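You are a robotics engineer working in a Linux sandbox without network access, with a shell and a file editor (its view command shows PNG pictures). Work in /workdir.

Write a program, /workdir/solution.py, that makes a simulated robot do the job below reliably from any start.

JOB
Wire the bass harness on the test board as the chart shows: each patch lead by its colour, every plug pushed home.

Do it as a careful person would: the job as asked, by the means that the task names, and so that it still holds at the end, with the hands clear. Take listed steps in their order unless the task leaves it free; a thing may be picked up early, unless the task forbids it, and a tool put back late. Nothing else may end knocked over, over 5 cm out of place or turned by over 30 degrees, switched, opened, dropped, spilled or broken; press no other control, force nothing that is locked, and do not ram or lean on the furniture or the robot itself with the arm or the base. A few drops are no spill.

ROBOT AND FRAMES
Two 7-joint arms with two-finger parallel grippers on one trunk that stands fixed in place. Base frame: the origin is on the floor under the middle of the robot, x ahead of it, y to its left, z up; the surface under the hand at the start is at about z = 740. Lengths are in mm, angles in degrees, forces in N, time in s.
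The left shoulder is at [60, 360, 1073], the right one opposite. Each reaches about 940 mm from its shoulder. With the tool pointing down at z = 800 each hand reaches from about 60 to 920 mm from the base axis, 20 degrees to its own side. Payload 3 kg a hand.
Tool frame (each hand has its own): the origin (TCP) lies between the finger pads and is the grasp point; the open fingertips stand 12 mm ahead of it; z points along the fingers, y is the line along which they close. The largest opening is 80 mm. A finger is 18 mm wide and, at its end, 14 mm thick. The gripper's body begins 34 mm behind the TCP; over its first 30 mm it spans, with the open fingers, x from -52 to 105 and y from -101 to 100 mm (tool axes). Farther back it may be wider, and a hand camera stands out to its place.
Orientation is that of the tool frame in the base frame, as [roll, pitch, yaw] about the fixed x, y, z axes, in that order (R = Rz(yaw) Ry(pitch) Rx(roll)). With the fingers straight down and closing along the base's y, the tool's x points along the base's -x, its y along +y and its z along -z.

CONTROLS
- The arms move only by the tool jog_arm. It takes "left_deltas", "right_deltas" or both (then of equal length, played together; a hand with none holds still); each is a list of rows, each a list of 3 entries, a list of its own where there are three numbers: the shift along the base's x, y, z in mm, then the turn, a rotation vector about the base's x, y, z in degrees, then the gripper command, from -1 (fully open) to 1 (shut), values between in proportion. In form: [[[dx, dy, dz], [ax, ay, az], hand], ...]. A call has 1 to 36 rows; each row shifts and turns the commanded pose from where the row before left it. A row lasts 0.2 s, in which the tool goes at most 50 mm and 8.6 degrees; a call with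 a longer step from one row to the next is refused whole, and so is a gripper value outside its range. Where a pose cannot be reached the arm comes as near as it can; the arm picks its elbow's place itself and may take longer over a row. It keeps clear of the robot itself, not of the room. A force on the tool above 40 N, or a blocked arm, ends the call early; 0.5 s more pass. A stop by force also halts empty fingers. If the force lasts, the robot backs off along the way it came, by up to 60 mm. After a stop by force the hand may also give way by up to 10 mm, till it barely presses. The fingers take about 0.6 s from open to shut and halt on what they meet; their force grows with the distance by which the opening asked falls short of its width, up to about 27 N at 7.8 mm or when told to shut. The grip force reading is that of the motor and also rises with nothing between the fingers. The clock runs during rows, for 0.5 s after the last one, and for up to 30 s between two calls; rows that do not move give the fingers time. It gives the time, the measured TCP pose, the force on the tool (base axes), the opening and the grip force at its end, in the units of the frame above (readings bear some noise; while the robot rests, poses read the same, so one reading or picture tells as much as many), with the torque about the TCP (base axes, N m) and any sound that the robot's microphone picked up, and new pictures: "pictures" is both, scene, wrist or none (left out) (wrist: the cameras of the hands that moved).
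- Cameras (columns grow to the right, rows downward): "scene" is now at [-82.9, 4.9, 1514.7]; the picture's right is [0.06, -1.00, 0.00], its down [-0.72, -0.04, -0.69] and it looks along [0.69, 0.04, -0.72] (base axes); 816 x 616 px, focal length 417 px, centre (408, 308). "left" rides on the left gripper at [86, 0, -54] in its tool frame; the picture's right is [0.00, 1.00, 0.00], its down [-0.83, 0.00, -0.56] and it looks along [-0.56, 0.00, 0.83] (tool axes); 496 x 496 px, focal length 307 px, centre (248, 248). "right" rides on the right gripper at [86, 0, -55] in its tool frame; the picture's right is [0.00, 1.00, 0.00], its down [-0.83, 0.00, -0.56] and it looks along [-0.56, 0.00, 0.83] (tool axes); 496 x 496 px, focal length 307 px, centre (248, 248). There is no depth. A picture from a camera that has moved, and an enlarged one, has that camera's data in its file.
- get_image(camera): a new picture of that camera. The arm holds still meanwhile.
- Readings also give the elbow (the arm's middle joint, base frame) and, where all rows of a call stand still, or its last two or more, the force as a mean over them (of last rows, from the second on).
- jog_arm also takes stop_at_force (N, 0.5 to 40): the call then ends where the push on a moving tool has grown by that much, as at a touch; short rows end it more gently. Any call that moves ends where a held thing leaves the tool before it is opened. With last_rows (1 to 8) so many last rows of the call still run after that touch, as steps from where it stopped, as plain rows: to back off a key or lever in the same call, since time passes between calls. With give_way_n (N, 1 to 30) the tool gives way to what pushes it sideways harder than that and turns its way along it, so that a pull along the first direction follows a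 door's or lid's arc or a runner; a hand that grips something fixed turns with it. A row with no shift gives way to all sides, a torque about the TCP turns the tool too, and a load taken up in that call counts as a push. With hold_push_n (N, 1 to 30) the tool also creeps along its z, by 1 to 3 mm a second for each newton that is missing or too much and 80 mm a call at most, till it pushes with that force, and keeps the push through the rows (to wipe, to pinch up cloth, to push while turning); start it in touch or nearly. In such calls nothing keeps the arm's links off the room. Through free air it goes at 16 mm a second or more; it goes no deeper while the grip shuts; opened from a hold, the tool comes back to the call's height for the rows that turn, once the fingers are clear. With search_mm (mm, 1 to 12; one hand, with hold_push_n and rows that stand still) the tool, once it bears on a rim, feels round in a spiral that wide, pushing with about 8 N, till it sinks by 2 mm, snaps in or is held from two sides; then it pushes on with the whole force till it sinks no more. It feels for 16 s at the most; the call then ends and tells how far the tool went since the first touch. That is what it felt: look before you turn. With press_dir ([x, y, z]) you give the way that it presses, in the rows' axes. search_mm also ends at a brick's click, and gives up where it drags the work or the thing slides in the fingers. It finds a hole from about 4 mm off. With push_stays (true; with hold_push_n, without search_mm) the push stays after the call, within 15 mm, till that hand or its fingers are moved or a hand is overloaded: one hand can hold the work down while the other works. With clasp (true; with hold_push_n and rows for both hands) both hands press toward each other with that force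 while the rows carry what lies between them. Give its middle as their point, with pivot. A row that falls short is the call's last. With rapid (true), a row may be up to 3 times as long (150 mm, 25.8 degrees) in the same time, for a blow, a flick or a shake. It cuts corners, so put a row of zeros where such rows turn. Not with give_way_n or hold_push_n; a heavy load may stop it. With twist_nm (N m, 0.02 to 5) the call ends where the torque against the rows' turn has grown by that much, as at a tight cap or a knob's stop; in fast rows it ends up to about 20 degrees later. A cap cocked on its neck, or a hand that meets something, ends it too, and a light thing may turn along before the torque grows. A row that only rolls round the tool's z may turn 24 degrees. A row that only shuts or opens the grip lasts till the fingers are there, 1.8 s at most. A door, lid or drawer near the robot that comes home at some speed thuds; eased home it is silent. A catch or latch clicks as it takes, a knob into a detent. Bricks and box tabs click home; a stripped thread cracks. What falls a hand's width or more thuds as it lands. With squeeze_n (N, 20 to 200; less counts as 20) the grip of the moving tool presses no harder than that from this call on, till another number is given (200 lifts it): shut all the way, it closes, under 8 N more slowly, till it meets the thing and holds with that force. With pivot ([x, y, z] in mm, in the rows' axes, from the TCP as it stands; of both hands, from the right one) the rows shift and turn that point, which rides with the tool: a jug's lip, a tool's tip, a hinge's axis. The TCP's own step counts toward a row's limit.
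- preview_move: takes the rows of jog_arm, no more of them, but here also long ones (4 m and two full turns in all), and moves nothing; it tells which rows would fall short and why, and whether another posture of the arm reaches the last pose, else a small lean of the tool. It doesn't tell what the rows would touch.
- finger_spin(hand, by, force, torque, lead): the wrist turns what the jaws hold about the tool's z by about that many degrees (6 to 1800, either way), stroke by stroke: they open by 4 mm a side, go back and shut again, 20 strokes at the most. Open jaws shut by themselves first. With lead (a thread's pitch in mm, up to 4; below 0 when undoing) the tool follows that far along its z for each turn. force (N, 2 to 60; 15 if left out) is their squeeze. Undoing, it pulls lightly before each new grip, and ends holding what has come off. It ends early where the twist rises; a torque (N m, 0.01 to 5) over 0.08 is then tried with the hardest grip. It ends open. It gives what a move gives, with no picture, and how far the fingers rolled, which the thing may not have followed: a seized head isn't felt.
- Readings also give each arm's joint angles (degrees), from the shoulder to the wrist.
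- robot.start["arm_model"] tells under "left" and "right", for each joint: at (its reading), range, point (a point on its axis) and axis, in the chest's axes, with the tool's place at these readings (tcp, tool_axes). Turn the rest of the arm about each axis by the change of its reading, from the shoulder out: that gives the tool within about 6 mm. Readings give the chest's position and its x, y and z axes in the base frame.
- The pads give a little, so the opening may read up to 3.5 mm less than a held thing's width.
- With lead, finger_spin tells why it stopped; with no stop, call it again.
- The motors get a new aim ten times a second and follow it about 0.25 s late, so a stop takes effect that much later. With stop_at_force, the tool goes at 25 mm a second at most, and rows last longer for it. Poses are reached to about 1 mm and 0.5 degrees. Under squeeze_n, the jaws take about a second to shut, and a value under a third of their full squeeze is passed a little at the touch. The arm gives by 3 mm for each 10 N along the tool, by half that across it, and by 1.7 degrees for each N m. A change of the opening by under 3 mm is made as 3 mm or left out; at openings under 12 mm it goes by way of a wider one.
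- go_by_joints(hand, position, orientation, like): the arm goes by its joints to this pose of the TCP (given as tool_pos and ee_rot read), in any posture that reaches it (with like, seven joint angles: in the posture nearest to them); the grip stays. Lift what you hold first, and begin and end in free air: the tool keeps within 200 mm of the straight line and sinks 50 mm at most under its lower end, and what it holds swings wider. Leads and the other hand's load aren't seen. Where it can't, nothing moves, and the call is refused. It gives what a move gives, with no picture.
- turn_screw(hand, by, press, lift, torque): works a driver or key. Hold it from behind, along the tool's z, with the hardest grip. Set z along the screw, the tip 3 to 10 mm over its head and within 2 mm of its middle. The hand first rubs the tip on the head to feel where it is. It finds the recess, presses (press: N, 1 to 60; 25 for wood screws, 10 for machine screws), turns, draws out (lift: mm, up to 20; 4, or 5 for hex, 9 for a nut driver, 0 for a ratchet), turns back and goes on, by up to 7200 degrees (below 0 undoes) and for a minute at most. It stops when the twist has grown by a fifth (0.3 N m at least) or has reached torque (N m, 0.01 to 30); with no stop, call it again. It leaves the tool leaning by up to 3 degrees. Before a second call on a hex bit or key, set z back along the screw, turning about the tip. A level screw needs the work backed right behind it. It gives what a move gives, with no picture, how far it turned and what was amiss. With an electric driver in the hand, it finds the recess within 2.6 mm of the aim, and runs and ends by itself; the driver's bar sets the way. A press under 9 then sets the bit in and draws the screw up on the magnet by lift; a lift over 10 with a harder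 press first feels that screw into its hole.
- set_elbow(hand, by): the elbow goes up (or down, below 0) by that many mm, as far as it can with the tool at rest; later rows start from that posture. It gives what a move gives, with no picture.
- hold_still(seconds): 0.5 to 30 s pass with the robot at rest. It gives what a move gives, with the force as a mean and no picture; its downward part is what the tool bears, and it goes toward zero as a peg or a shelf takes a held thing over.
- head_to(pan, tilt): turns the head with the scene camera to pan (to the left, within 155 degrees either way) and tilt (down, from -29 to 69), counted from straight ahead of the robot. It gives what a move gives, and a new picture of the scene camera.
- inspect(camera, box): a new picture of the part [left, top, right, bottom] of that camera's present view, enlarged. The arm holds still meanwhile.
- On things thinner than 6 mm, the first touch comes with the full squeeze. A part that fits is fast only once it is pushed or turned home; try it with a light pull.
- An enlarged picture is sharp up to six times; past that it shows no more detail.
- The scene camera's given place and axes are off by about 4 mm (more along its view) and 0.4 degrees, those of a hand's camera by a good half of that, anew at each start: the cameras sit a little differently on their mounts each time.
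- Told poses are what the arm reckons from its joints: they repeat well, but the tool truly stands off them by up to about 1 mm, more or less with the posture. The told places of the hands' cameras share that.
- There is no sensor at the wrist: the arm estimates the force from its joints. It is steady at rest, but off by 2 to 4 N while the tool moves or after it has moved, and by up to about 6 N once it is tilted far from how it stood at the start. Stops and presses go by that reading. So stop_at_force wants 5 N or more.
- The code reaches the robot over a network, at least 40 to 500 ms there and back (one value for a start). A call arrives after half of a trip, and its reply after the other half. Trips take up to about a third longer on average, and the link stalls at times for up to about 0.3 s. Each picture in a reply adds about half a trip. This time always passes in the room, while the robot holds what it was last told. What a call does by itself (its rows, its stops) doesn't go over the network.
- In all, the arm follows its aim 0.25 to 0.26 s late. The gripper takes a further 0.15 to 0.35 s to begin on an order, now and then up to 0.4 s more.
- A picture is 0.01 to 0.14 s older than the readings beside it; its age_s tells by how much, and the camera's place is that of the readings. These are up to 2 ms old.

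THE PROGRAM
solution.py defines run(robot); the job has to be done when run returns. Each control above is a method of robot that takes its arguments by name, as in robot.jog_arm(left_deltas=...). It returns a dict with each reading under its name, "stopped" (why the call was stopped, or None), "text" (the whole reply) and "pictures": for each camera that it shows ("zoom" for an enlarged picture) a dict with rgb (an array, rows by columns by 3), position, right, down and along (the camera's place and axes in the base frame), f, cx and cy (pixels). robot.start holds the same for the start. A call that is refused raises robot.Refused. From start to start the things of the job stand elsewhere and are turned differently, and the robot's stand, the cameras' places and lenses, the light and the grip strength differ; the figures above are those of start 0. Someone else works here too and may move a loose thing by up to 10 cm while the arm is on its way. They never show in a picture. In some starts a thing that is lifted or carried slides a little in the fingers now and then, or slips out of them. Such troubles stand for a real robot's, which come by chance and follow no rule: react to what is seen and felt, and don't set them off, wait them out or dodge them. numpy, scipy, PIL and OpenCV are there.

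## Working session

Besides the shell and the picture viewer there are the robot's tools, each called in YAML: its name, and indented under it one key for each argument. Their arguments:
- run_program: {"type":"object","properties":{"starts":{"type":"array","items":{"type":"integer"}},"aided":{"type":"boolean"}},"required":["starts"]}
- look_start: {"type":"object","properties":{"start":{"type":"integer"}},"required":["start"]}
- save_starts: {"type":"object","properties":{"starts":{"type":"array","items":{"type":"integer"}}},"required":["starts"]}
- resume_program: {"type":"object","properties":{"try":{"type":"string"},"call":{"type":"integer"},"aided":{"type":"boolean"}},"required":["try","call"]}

Start 0 reads:
t: 0.0
left_tool_pos: [606.6, 291.2, 1024.8]
left_ee_rot: [180.0, 0.0, -180.0]
left_force: [0.0, 0.0, 0.0]
left_ft_torque: [0.0, 0.0, 0.0]
left_grip_width: 80.0
left_grip_force: 0.0
left_joint angles: [4.3, 3.4, 2.9, 121.5, -0.2, 55.2, 7.3]
left_elbow: [160.0, 348.1, 1384.1]
right_tool_pos: [504.0, -157.2, 1032.0]
right_ee_rot: [-180.0, 0.0, -179.9]
right_force: [0.0, 0.0, 0.0]
right_ft_torque: [0.0, 0.0, 0.0]
right_grip_width: 80.0
right_grip_force: 0.1
right_joint angles: [18.6, -7.5, 5.8, 133.3, 0.9, 54.2, 23.8]
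right_elbow: [95.1, -339.0, 1396.9]
chest position: [-0.2, 0.1, 1073.0]
chest axes: [[1.0, 0.0004, 0.0], [-0.0004, 1.0, 0.0], [0.0, 0.0, 1.0]]
head pan, tilt: [3.5, 46.1]
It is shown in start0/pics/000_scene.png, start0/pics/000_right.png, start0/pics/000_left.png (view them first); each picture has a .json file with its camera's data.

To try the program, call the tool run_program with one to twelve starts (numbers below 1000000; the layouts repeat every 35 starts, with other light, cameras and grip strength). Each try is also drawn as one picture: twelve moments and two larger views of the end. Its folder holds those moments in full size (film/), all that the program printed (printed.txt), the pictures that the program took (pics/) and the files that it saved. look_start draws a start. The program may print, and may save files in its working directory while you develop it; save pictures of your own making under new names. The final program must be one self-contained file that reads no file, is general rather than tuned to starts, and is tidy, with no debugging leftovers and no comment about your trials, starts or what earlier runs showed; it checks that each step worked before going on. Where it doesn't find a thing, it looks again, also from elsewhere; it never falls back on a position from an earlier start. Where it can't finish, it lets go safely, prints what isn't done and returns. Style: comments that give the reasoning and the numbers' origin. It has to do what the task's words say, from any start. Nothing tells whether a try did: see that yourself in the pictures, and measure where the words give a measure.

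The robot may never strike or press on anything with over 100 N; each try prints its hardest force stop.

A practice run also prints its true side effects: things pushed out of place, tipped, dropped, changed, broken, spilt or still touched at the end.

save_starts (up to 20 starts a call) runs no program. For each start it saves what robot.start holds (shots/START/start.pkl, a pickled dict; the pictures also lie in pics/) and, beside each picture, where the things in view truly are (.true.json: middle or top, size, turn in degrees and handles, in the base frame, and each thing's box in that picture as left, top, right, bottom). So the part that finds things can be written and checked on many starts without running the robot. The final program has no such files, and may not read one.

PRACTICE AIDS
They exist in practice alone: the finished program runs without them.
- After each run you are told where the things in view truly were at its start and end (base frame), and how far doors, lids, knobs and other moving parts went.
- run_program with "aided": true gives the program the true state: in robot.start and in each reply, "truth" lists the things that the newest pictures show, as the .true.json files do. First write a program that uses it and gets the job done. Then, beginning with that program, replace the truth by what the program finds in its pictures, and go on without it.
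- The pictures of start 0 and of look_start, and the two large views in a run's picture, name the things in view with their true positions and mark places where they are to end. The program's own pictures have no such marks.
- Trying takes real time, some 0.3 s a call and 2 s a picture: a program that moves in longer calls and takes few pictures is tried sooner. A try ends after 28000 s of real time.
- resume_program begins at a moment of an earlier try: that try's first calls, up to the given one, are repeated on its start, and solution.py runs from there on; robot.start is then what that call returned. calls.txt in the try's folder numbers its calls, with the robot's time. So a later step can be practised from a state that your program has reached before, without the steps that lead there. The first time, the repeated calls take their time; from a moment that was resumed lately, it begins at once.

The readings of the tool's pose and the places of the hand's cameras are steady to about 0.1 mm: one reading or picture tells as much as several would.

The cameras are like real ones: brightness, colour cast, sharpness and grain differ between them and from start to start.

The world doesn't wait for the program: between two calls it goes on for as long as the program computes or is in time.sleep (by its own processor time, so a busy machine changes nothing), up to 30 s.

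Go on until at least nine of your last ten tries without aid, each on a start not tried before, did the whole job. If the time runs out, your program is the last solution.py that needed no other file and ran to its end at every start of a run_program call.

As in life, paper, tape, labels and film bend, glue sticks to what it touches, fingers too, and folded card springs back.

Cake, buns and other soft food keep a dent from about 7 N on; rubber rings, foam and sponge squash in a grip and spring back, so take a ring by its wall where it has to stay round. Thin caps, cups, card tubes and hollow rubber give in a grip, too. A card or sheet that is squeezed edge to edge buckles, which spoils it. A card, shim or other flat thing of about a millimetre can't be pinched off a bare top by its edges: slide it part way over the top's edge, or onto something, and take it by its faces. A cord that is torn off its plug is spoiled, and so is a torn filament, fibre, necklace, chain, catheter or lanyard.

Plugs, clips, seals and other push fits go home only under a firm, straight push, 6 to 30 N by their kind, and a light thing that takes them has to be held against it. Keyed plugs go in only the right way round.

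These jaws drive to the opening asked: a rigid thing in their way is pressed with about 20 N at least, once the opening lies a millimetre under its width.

```bash
cd /workdir; ls -laR . | head -50; cat start0/pics/*.json; nproc; free -g; python3 -V; pip list 2>/dev/null | head -50
```

```text
.:
total 16
drwxr-xr-x  4 agent agent 4096 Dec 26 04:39 .
drwxr-xr-x 22 root  root  4096 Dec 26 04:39 ..
drwxr-xr-x  2 agent agent 4096 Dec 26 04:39 pics
drwxr-xr-x  3 agent agent 4096 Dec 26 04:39 start0

./pics:
total 8
drwxr-xr-x 2 agent agent 4096 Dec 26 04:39 .
drwxr-xr-x 4 agent agent 4096 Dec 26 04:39 ..

./start0:
total 12
drwxr-xr-x 3 agent agent 4096 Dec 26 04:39 .
drwxr-xr-x 4 agent agent 4096 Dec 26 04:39 ..
drwxr-xr-x 2 agent agent 4096 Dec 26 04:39 pics

./start0/pics:
total 1332
drwxr-xr-x 2 agent agent   4096 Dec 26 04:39 .
drwxr-xr-x 3 agent agent   4096 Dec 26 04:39 ..
-rw-r--r-- 1 agent agent    194 Jan  1  1970 000_left.json
-rw-r--r-- 1 agent agent 357757 Jan  1  1970 000_left.png
-rw-r--r-- 1 agent agent    193 Jan  1  1970 000_right.json
-rw-r--r-- 1 agent agent 340223 Jan  1  1970 000_right.png
-rw-r--r-- 1 agent agent    191 Jan  1  1970 000_scene.json
-rw-r--r-- 1 agent agent 635006 Jan  1  1970 000_scene.png
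{"position": [521.1, 291.1, 1079.5], "right": [-0.0003, 1.0, 0.0012], "down": [0.8266, -0.0005, 0.5628], "along": [0.5628, 0.0011, -0.8266], "f": 306.8, "cx": 248.0, "cy": 248.0, "age_s": 0.036}{"position": [418.7, -157.6, 1086.6], "right": [-0.001, 1.0, 0.0004], "down": [0.8266, 0.0006, 0.5629], "along": [0.5629, 0.0009, -0.8266], "f": 306.8, "cx": 248.0, "cy": 248.0, "age_s": 0.044}{"position": [-82.9, 4.9, 1514.7], "right": [0.0614, -0.9981, 0.0], "down": [-0.7186, -0.0442, -0.694], "along": [0.6927, 0.0426, -0.72], "f": 417.3, "cx": 408.0, "cy": 308.0, "age_s": 0.051}2
               total        used        free      shared  buff/cache   available
Mem:               3           0           3           0           0           3
Swap:              0           0           0
Python 3.13.15
```

View /workdir/start0/pics/000_scene.png

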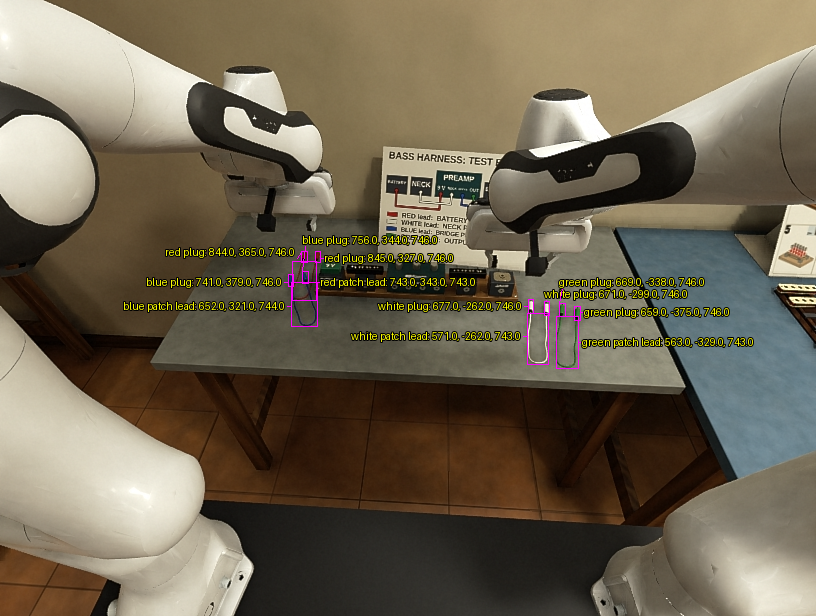

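View /workdir/start0/pics/000_right.png

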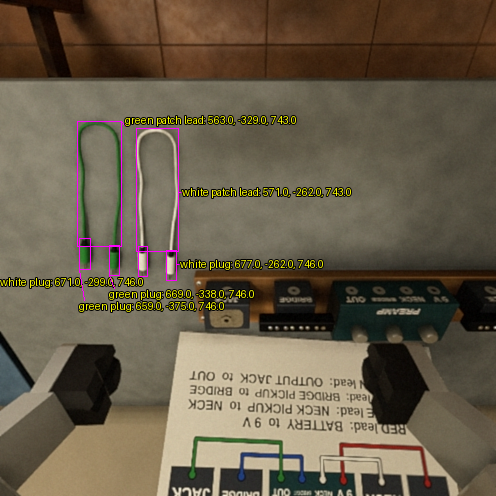

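View /workdir/start0/pics/000_left.png

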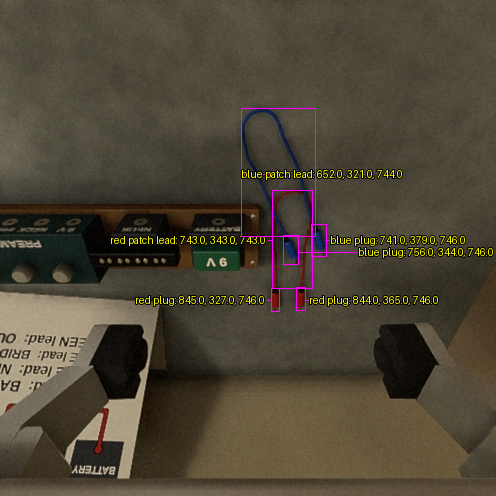

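save_starts:
  starts: [0,1,2,3,4,5,6,7,8,9,10,11,12,13,14,15,16,17,18,19]

```text
shots/0: start.pkl, pics/000_scene.true.json, pics/000_right.true.json, pics/000_left.true.json
shots/1: start.pkl, pics/000_scene.true.json, pics/000_right.true.json, pics/000_left.true.json
shots/2: start.pkl, pics/000_scene.true.json, pics/000_right.true.json, pics/000_left.true.json
shots/3: start.pkl, pics/000_scene.true.json, pics/000_right.true.json, pics/000_left.true.json
shots/4: start.pkl, pics/000_scene.true.json, pics/000_right.true.json, pics/000_left.true.json
shots/5: start.pkl, pics/000_scene.true.json, pics/000_right.true.json, pics/000_left.true.json
shots/6: start.pkl, pics/000_scene.true.json, pics/000_right.true.json, pics/000_left.true.json
shots/7: start.pkl, pics/000_scene.true.json, pics/000_right.true.json, pics/000_left.true.json
shots/8: start.pkl, pics/000_scene.true.json, pics/000_right.true.json, pics/000_left.true.json
shots/9: start.pkl, pics/000_scene.true.json, pics/000_right.true.json, pics/000_left.true.json
shots/10: start.pkl, pics/000_scene.true.json, pics/000_right.true.json, pics/000_left.true.json
shots/11: start.pkl, pics/000_scene.true.json, pics/000_right.true.json, pics/000_left.true.json
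shots/12: start.pkl, pics/000_scene.true.json, pics/000_right.true.json, pics/000_left.true.json
shots/13: start.pkl, pics/000_scene.true.json, pics/000_right.true.json, pics/000_left.true.json
shots/14: start.pkl, pics/000_scene.true.json, pics/000_right.true.json, pics/000_left.true.json
shots/15: start.pkl, pics/000_scene.true.json, pics/000_right.true.json, pics/000_left.true.json
shots/16: start.pkl, pics/000_scene.true.json, pics/000_right.true.json, pics/000_left.true.json
shots/17: start.pkl, pics/000_scene.true.json, pics/000_right.true.json, pics/000_left.true.json
shots/18: start.pkl, pics/000_scene.true.json, pics/000_right.true.json, pics/000_left.true.json
shots/19: start.pkl, pics/000_scene.true.json, pics/000_right.true.json, pics/000_left.true.json
```

look_start:
  start: 1

```text
t: 0.0
left_tool_pos: [637.5, 249.1, 1046.3]
left_ee_rot: [180.0, 0.0, 180.0]
left_force: [0.0, 0.0, 0.0]
left_ft_torque: [0.0, 0.0, 0.0]
left_grip_width: 80.0
left_grip_force: 0.0
left_joint angles: [5.5, 8.2, 5.6, 111.9, -0.9, 60.0, 11.5]
left_elbow: [185.0, 340.1, 1373.9]
right_tool_pos: [589.3, -276.1, 1031.2]
right_ee_rot: [-180.0, 0.1, -180.0]
right_force: [0.0, 0.0, 0.0]
right_ft_torque: [0.0, 0.0, 0.0]
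right_grip_width: 80.0
right_grip_force: 0.0
right_joint angles: [5.1, 0.4, 3.9, 124.2, 0.0, 55.3, 9.0]
right_elbow: [144.0, -347.0, 1387.9]
chest position: [0.1, -0.2, 1073.0]
chest axes: [[1.0, 0.0, 0.0], [0.0, 1.0, 0.0], [0.0, 0.0, 1.0]]
head pan, tilt: [-5.2, 42.9]
pictures: runs/002_start1/pics/000_scene.png, runs/002_start1/pics/000_right.png, runs/002_start1/pics/000_left.png
```

save_starts:
  starts: [20,21,22,23,24,25,26,27,28,29,30,31,32,33,34]

```text
shots/20: start.pkl, pics/000_scene.true.json, pics/000_right.true.json, pics/000_left.true.json
shots/21: start.pkl, pics/000_scene.true.json, pics/000_right.true.json, pics/000_left.true.json
shots/22: start.pkl, pics/000_scene.true.json, pics/000_right.true.json, pics/000_left.true.json
shots/23: start.pkl, pics/000_scene.true.json, pics/000_right.true.json, pics/000_left.true.json
shots/24: start.pkl, pics/000_scene.true.json, pics/000_right.true.json, pics/000_left.true.json
shots/25: start.pkl, pics/000_scene.true.json, pics/000_right.true.json, pics/000_left.true.json
shots/26: start.pkl, pics/000_scene.true.json, pics/000_right.true.json, pics/000_left.true.json
shots/27: start.pkl, pics/000_scene.true.json, pics/000_right.true.json, pics/000_left.true.json
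shots/28: start.pkl, pics/000_scene.true.json, pics/000_right.true.json, pics/000_left.true.json
shots/29: start.pkl, pics/000_scene.true.json, pics/000_right.true.json, pics/000_left.true.json
shots/30: start.pkl, pics/000_scene.true.json, pics/000_right.true.json, pics/000_left.true.json
shots/31: start.pkl, pics/000_scene.true.json, pics/000_right.true.json, pics/000_left.true.json
shots/32: start.pkl, pics/000_scene.true.json, pics/000_right.true.json, pics/000_left.true.json
shots/33: start.pkl, pics/000_scene.true.json, pics/000_right.true.json, pics/000_left.true.json
shots/34: start.pkl, pics/000_scene.true.json, pics/000_right.true.json, pics/000_left.true.json
```

```bash
cd /workdir; ls shots/0 shots/0/pics; cat shots/0/pics/*.true.json; python3 -c "
import pickle
d=pickle.load(open('shots/0/start.pkl','rb'))
for k,v in d.items():
    if k!='pictures': print(k,':',v)
for k,v in d['pictures'].items(): print(k,{a:(b if a!='rgb' else b.shape) for a,b in v.items()})
import cv2,scipy,numpy;print(cv2.__version__,scipy.__version__,numpy.__version__)
"
```

```text
shots/0:
pics
start.pkl

shots/0/pics:
000_left.json
000_left.png
000_left.true.json
000_right.json
000_right.png
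000_right.true.json
000_scene.json
000_scene.png
000_scene.true.json
{"time_s": 0.0, "things": [{"name": "red patch lead", "centre": [743.0, 343.0, 743.0], "corners": [[678.0, 355.0, 742.0], [681.0, 324.0, 742.0], [824.0, 327.0, 745.0], [823.0, 365.0, 745.0]], "top_z": 746.0, "box": [272, 190, 312, 288]}, {"name": "red plug", "centre": [844.0, 365.0, 746.0], "size": [11.0, 11.0, 46.0], "yaw": -88.0, "tilt": 90, "foot_top_z": [740.0, 751.0], "box": [296, 287, 305, 310]}, {"name": "red plug", "centre": [845.0, 327.0, 746.0], "size": [11.0, 11.0, 46.0], "yaw": -88.0, "tilt": 90, "foot_top_z": [740.0, 751.0], "box": [271, 288, 279, 311]}, {"name": "white patch lead", "centre": [571.0, -262.0, 743.0], "corners": [[503.0, -267.0, 742.0], [647.0, -295.0, 745.0], [654.0, -258.0, 745.0], [505.0, -238.0, 742.0]], "top_z": 746.0}, {"name": "white plug", "centre": [677.0, -262.0, 746.0], "size": [11.0, 11.0, 51.0], "yaw": -100.0, "tilt": 90, "foot_top_z": [740.0, 751.0]}, {"name": "white plug", "centre": [671.0, -299.0, 746.0], "size": [11.0, 11.0, 51.0], "yaw": -100.0, "tilt": 90, "foot_top_z": [740.0, 751.0]}, {"name": "blue patch lead", "centre": [652.0, 321.0, 744.0], "corners": [[584.0, 307.0, 742.0], [597.0, 282.0, 742.0], [734.0, 335.0, 746.0], [720.0, 371.0, 746.0]], "top_z": 746.0, "box": [241, 108, 315, 236]}, {"name": "blue plug", "centre": [741.0, 379.0, 746.0], "size": [11.0, 11.0, 51.0], "yaw": -68.0, "tilt": 89, "foot_top_z": [740.0, 752.0], "box": [311, 224, 326, 256]}, {"name": "blue plug", "centre": [756.0, 344.0, 746.0], "size": [11.0, 11.0, 51.0], "yaw": -66.0, "tilt": 89, "foot_top_z": [740.0, 752.0], "box": [283, 235, 298, 264]}, {"name": "green patch lead", "centre": [563.0, -329.0, 743.0], "corners": [[495.0, -328.0, 742.0], [636.0, -369.0, 745.0], [646.0, -332.0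, 745.0], [500.0, -299.0, 742.0]], "top_z": 746.0}, {"name": "green plug", "centre": [669.0, -338.0, 746.0], "size": [11.0, 11.0, 51.0], "yaw": -105.0, "tilt": 90, "foot_top_z": [740.0, 751.0]}, {"name": "green plug", "centre": [659.0, -375.0, 746.0], "size": [11.0, 11.0, 51.0], "yaw": -105.0, "tilt": 90, "foot_top_z": [740.0, 751.0]}]}{"time_s": 0.0, "things": [{"name": "red patch lead", "centre": [743.0, 343.0, 743.0], "corners": [[678.0, 355.0, 742.0], [681.0, 324.0, 742.0], [824.0, 327.0, 745.0], [823.0, 365.0, 745.0]], "top_z": 746.0}, {"name": "red plug", "centre": [844.0, 365.0, 746.0], "size": [11.0, 11.0, 46.0], "yaw": -88.0, "tilt": 90, "foot_top_z": [740.0, 751.0]}, {"name": "red plug", "centre": [845.0, 327.0, 746.0], "size": [11.0, 11.0, 46.0], "yaw": -88.0, "tilt": 90, "foot_top_z": [740.0, 751.0]}, {"name": "white patch lead", "centre": [571.0, -262.0, 743.0], "corners": [[503.0, -267.0, 742.0], [647.0, -295.0, 745.0], [654.0, -258.0, 745.0], [505.0, -238.0, 742.0]], "top_z": 746.0, "box": [136, 128, 178, 251]}, {"name": "white plug", "centre": [677.0, -262.0, 746.0], "size": [11.0, 11.0, 51.0], "yaw": -100.0, "tilt": 90, "foot_top_z": [740.0, 751.0], "box": [166, 250, 176, 280]}, {"name": "white plug", "centre": [671.0, -299.0, 746.0], "size": [11.0, 11.0, 51.0], "yaw": -100.0, "tilt": 90, "foot_top_z": [740.0, 751.0], "box": [138, 246, 147, 276]}, {"name": "blue patch lead", "centre": [652.0, 321.0, 744.0], "corners": [[584.0, 307.0, 742.0], [597.0, 282.0, 742.0], [734.0, 335.0, 746.0], [720.0, 371.0, 746.0]], "top_z": 746.0}, {"name": "blue plug", "centre": [741.0, 379.0, 746.0], "size": [11.0, 11.0, 51.0], "yaw": -68.0, "tilt": 89, "foot_top_z": [740.0, 752.0]}, {"name": "blue plug", "centre": [756.0, 344.0, 746.0], "size": [11.0, 11.0, 51.0], "yaw": -66.0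, "tilt": 89, "foot_top_z": [740.0, 752.0]}, {"name": "green patch lead", "centre": [563.0, -329.0, 743.0], "corners": [[495.0, -328.0, 742.0], [636.0, -369.0, 745.0], [646.0, -332.0, 745.0], [500.0, -299.0, 742.0]], "top_z": 746.0, "box": [77, 121, 121, 246]}, {"name": "green plug", "centre": [669.0, -338.0, 746.0], "size": [11.0, 11.0, 51.0], "yaw": -105.0, "tilt": 90, "foot_top_z": [740.0, 751.0], "box": [109, 245, 119, 275]}, {"name": "green plug", "centre": [659.0, -375.0, 746.0], "size": [11.0, 11.0, 51.0], "yaw": -105.0, "tilt": 90, "foot_top_z": [740.0, 751.0], "box": [79, 238, 90, 269]}]}{"time_s": 0.0, "things": [{"name": "red patch lead", "centre": [743.0, 343.0, 743.0], "corners": [[678.0, 355.0, 742.0], [681.0, 324.0, 742.0], [824.0, 327.0, 745.0], [823.0, 365.0, 745.0]], "top_z": 746.0, "box": [292, 261, 316, 300]}, {"name": "red plug", "centre": [844.0, 365.0, 746.0], "size": [11.0, 11.0, 46.0], "yaw": -88.0, "tilt": 90, "foot_top_z": [740.0, 751.0], "box": [301, 251, 307, 262]}, {"name": "red plug", "centre": [845.0, 327.0, 746.0], "size": [11.0, 11.0, 46.0], "yaw": -88.0, "tilt": 90, "foot_top_z": [740.0, 751.0], "box": [315, 251, 320, 262]}, {"name": "white patch lead", "centre": [571.0, -262.0, 743.0], "corners": [[503.0, -267.0, 742.0], [647.0, -295.0, 745.0], [654.0, -258.0, 745.0], [505.0, -238.0, 742.0]], "top_z": 746.0, "box": [527, 313, 548, 364]}, {"name": "white plug", "centre": [677.0, -262.0, 746.0], "size": [11.0, 11.0, 51.0], "yaw": -100.0, "tilt": 90, "foot_top_z": [740.0, 751.0], "box": [528, 299, 533, 313]}, {"name": "white plug", "centre": [671.0, -299.0, 746.0], "size": [11.0, 11.0, 51.0], "yaw": -100.0, "tilt": 90, "foot_top_z": [740.0, 751.0], "box": [544, 301, 549, 315]}, {"name": "blue patch lead", "centre": [652.0, 321.0, 744.0],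 "corners": [[584.0, 307.0, 742.0], [597.0, 282.0, 742.0], [734.0, 335.0, 746.0], [720.0, 371.0, 746.0]], "top_z": 746.0, "box": [291, 282, 317, 326]}, {"name": "blue plug", "centre": [741.0, 379.0, 746.0], "size": [11.0, 11.0, 51.0], "yaw": -68.0, "tilt": 89, "foot_top_z": [740.0, 752.0], "box": [288, 274, 293, 286]}, {"name": "blue plug", "centre": [756.0, 344.0, 746.0], "size": [11.0, 11.0, 51.0], "yaw": -66.0, "tilt": 89, "foot_top_z": [740.0, 752.0], "box": [302, 271, 308, 283]}, {"name": "green patch lead", "centre": [563.0, -329.0, 743.0], "corners": [[495.0, -328.0, 742.0], [636.0, -369.0, 745.0], [646.0, -332.0, 745.0], [500.0, -299.0, 742.0]], "top_z": 746.0, "box": [556, 316, 578, 368]}, {"name": "green plug", "centre": [669.0, -338.0, 746.0], "size": [11.0, 11.0, 51.0], "yaw": -105.0, "tilt": 90, "foot_top_z": [740.0, 751.0], "box": [559, 303, 565, 316]}, {"name": "green plug", "centre": [659.0, -375.0, 746.0], "size": [11.0, 11.0, 51.0], "yaw": -105.0, "tilt": 90, "foot_top_z": [740.0, 751.0], "box": [574, 306, 580, 320]}]}stopped : None
text : t: 0.0
left_tool_pos: [606.6, 291.2, 1024.8]
left_ee_rot: [180.0, 0.0, -180.0]
left_force: [0.0, 0.0, 0.0]
left_ft_torque: [0.0, 0.0, 0.0]
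left_grip_width: 80.0
left_grip_force: 0.0
left_joint angles: [4.3, 3.4, 2.9, 121.5, -0.2, 55.2, 7.3]
left_elbow: [160.0, 348.1, 1384.1]
right_tool_pos: [504.0, -157.2, 1032.0]
right_ee_rot: [-180.0, 0.0, -179.9]
right_force: [0.0, 0.0, 0.0]
right_ft_torque: [0.0, 0.0, 0.0]
right_grip_width: 80.0
right_grip_force: 0.1
right_joint angles: [18.6, -7.5, 5.8, 133.3, 0.9, 54.2, 23.8]
right_elbow: [95.1, -339.0, 1396.9]
chest position: [-0.2, 0.1, 1073.0]
chest axes: [[1.0, 0.0004, 0.0], [-0.0004, 1.0, 0.0], [0.0, 0.0, 1.0]]
head pan, tilt: [3.5, 46.1]
t : 0.0
left_tool_pos : [606.6, 291.2, 1024.8]
left_ee_rot : [180.0, 0.0, -180.0]
left_force : [0.0, 0.0, 0.0]
left_ft_torque : [0.0, 0.0, 0.0]
left_grip_width : 80.0
left_grip_force : 0.0
left_joint angles : [4.3, 3.4, 2.9, 121.5, -0.2, 55.2, 7.3]
left_elbow : [160.0, 348.1, 1384.1]
right_tool_pos : [504.0, -157.2, 1032.0]
right_ee_rot : [-180.0, 0.0, -179.9]
right_force : [0.0, 0.0, 0.0]
right_ft_torque : [0.0, 0.0, 0.0]
right_grip_width : 80.0
right_grip_force : 0.1
right_joint angles : [18.6, -7.5, 5.8, 133.3, 0.9, 54.2, 23.8]
right_elbow : [95.1, -339.0, 1396.9]
chest position : [-0.2, 0.1, 1073.0]
chest axes : [[1.0, 0.0004, 0.0], [-0.0004, 1.0, 0.0], [0.0, 0.0, 1.0]]
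head pan, tilt : [3.5, 46.1]
arm_model : {'left': {'at': [4.33, 3.37, 2.9, 121.5, -0.21, 55.17, 7.33], 'range': [[-164.0, 164.0], [-99.0, 99.0], [-164.0, 164.0], [6.0, 174.0], [-164.0, 164.0], [-33.0, 179.0], [-209.0, 119.0]], 'point': [[60.0, 360.0, 0.0], [60.0, 360.0, 0.0], [78.5, 358.6, 315.5], [160.2, 348.2, 310.6], [519.5, 302.2, 158.8], [519.5, 302.2, 158.8], [606.7, 290.9, 51.8]], 'axis': [[0.0, 0.0, -1.0], [0.0756, 0.9971, 0.0], [-0.0586, 0.0044, -0.9983], [0.1258, 0.992, -0.003], [-0.8138, 0.1049, 0.5716], [0.1279, 0.9918, 0.0001], [0.0005, -0.0001, 1.0]], 'slides': [False, False, False, False, False, False, False], 'tcp': [606.7, 291.0, -48.2], 'tool_axes': [[-1.0, 0.0003, 0.0005], [0.0003, 1.0, 0.0001], [-0.0005, 0.0001, -1.0]]}, 'right': {'at': [18.59, -7.51, 5.83, 133.33, 0.92, 54.18, 23.79], 'range': [[-164.0, 164.0], [-99.0, 99.0], [-164.0, 164.0], [6.0, 174.0], [-164.0, 164.0], [-33.0, 179.0], [-209.0, 119.0]], 'point': [[60.0, -360.0, 0.0], [60.0, -360.0, 0.0], [20.8, -373.2, 313.3], [95.3, -339.3, 324.0], [423.7, -192.9, 166.0], [423.7, -192.9, 166.0], [504.1, -157.4, 58.9]], 'axis': [[0.0, 0.0, 1.0], [-0.3188, 0.9478, 0.0], [-0.124, -0.0417, 0.9914], [-0.4125, 0.9109, -0.0133], [0.7415, 0.3273, -0.5857], [-0.4039, 0.9148, -0.0002], [-0.0004, -0.0004, -1.0]], 'slides': [False, False, False, False, False, False, False], 'tcp': [504.1, -157.4, -41.1], 'tool_axes': [[-1.0, -0.0006, 0.0004], [-0.0006, 1.0, -0.0004], [-0.0004, -0.0004, -1.0]]}}
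scene {'position': array([ -82.9,    4.9, 1514.7]), 'right': array([ 0.0614, -0.9981,  0.    ]), 'down': array([-0.7186, -0.0442, -0.694 ]), 'along': array([ 0.6927,  0.0426, -0.72  ]), 'f': 417.3, 'cx': 408.0, 'cy': 308.0, 'age_s': 0.051, 'rgb': (616, 816, 3)}
right {'position': array([ 418.7, -157.6, 1086.6]), 'right': array([-1.e-03,  1.e+00,  4.e-04]), 'down': array([8.266e-01, 6.000e-04, 5.629e-01]), 'along': array([ 0.5629,  0.0009, -0.8266]), 'f': 306.8, 'cx': 248.0, 'cy': 248.0, 'age_s': 0.044, 'rgb': (496, 496, 3)}
left {'position': array([ 521.1,  291.1, 1079.5]), 'right': array([-3.0e-04,  1.0e+00,  1.2e-03]), 'down': array([ 8.266e-01, -5.000e-04,  5.628e-01]), 'along': array([ 0.5628,  0.0011, -0.8266]), 'f': 306.8, 'cx': 248.0, 'cy': 248.0, 'age_s': 0.036, 'rgb': (496, 496, 3)}
4.12.0 1.16.1 2.3.5
```

```bash
cd /workdir; mkdir -p tools v; cat > tools/mont.py <<'E'
import sys,cv2,numpy as np
def mont(ims,cols,out,labels=None):
    h=max(i.shape[0] for i in ims);w=max(i.shape[1] for i in ims)
    rows=(len(ims)+cols-1)//cols
    M=np.zeros((rows*h,cols*w,3),np.uint8)
    for k,i in enumerate(ims):
        i=i.copy()
        if labels: cv2.putText(i,str(labels[k]),(4,16),0,0.55,(0,255,255),2)
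        M[k//cols*h:k//cols*h+i.shape[0],k%cols*w:k%cols*w+i.shape[1]]=i
    cv2.imwrite(out,M)
if __name__=='__main__':
    out=sys.argv[1];cols=int(sys.argv[2]);fs=sys.argv[3:]
    mont([cv2.imread(f) for f in fs],cols,out,[f.split('/')[-1][:-4] for f in fs])
E
python3 - <<'E'
import sys;sys.path.insert(0,'tools')
from mont import *
for b in range(3):
    ss=list(range(b*12,min(35,b*12+12)))
    mont([cv2.imread(f'shots/{s}/pics/000_scene.png')[90:450,130:730] for s in ss],3,f'v/sc{b}.png',ss)
E
```

```text
(no output)
```

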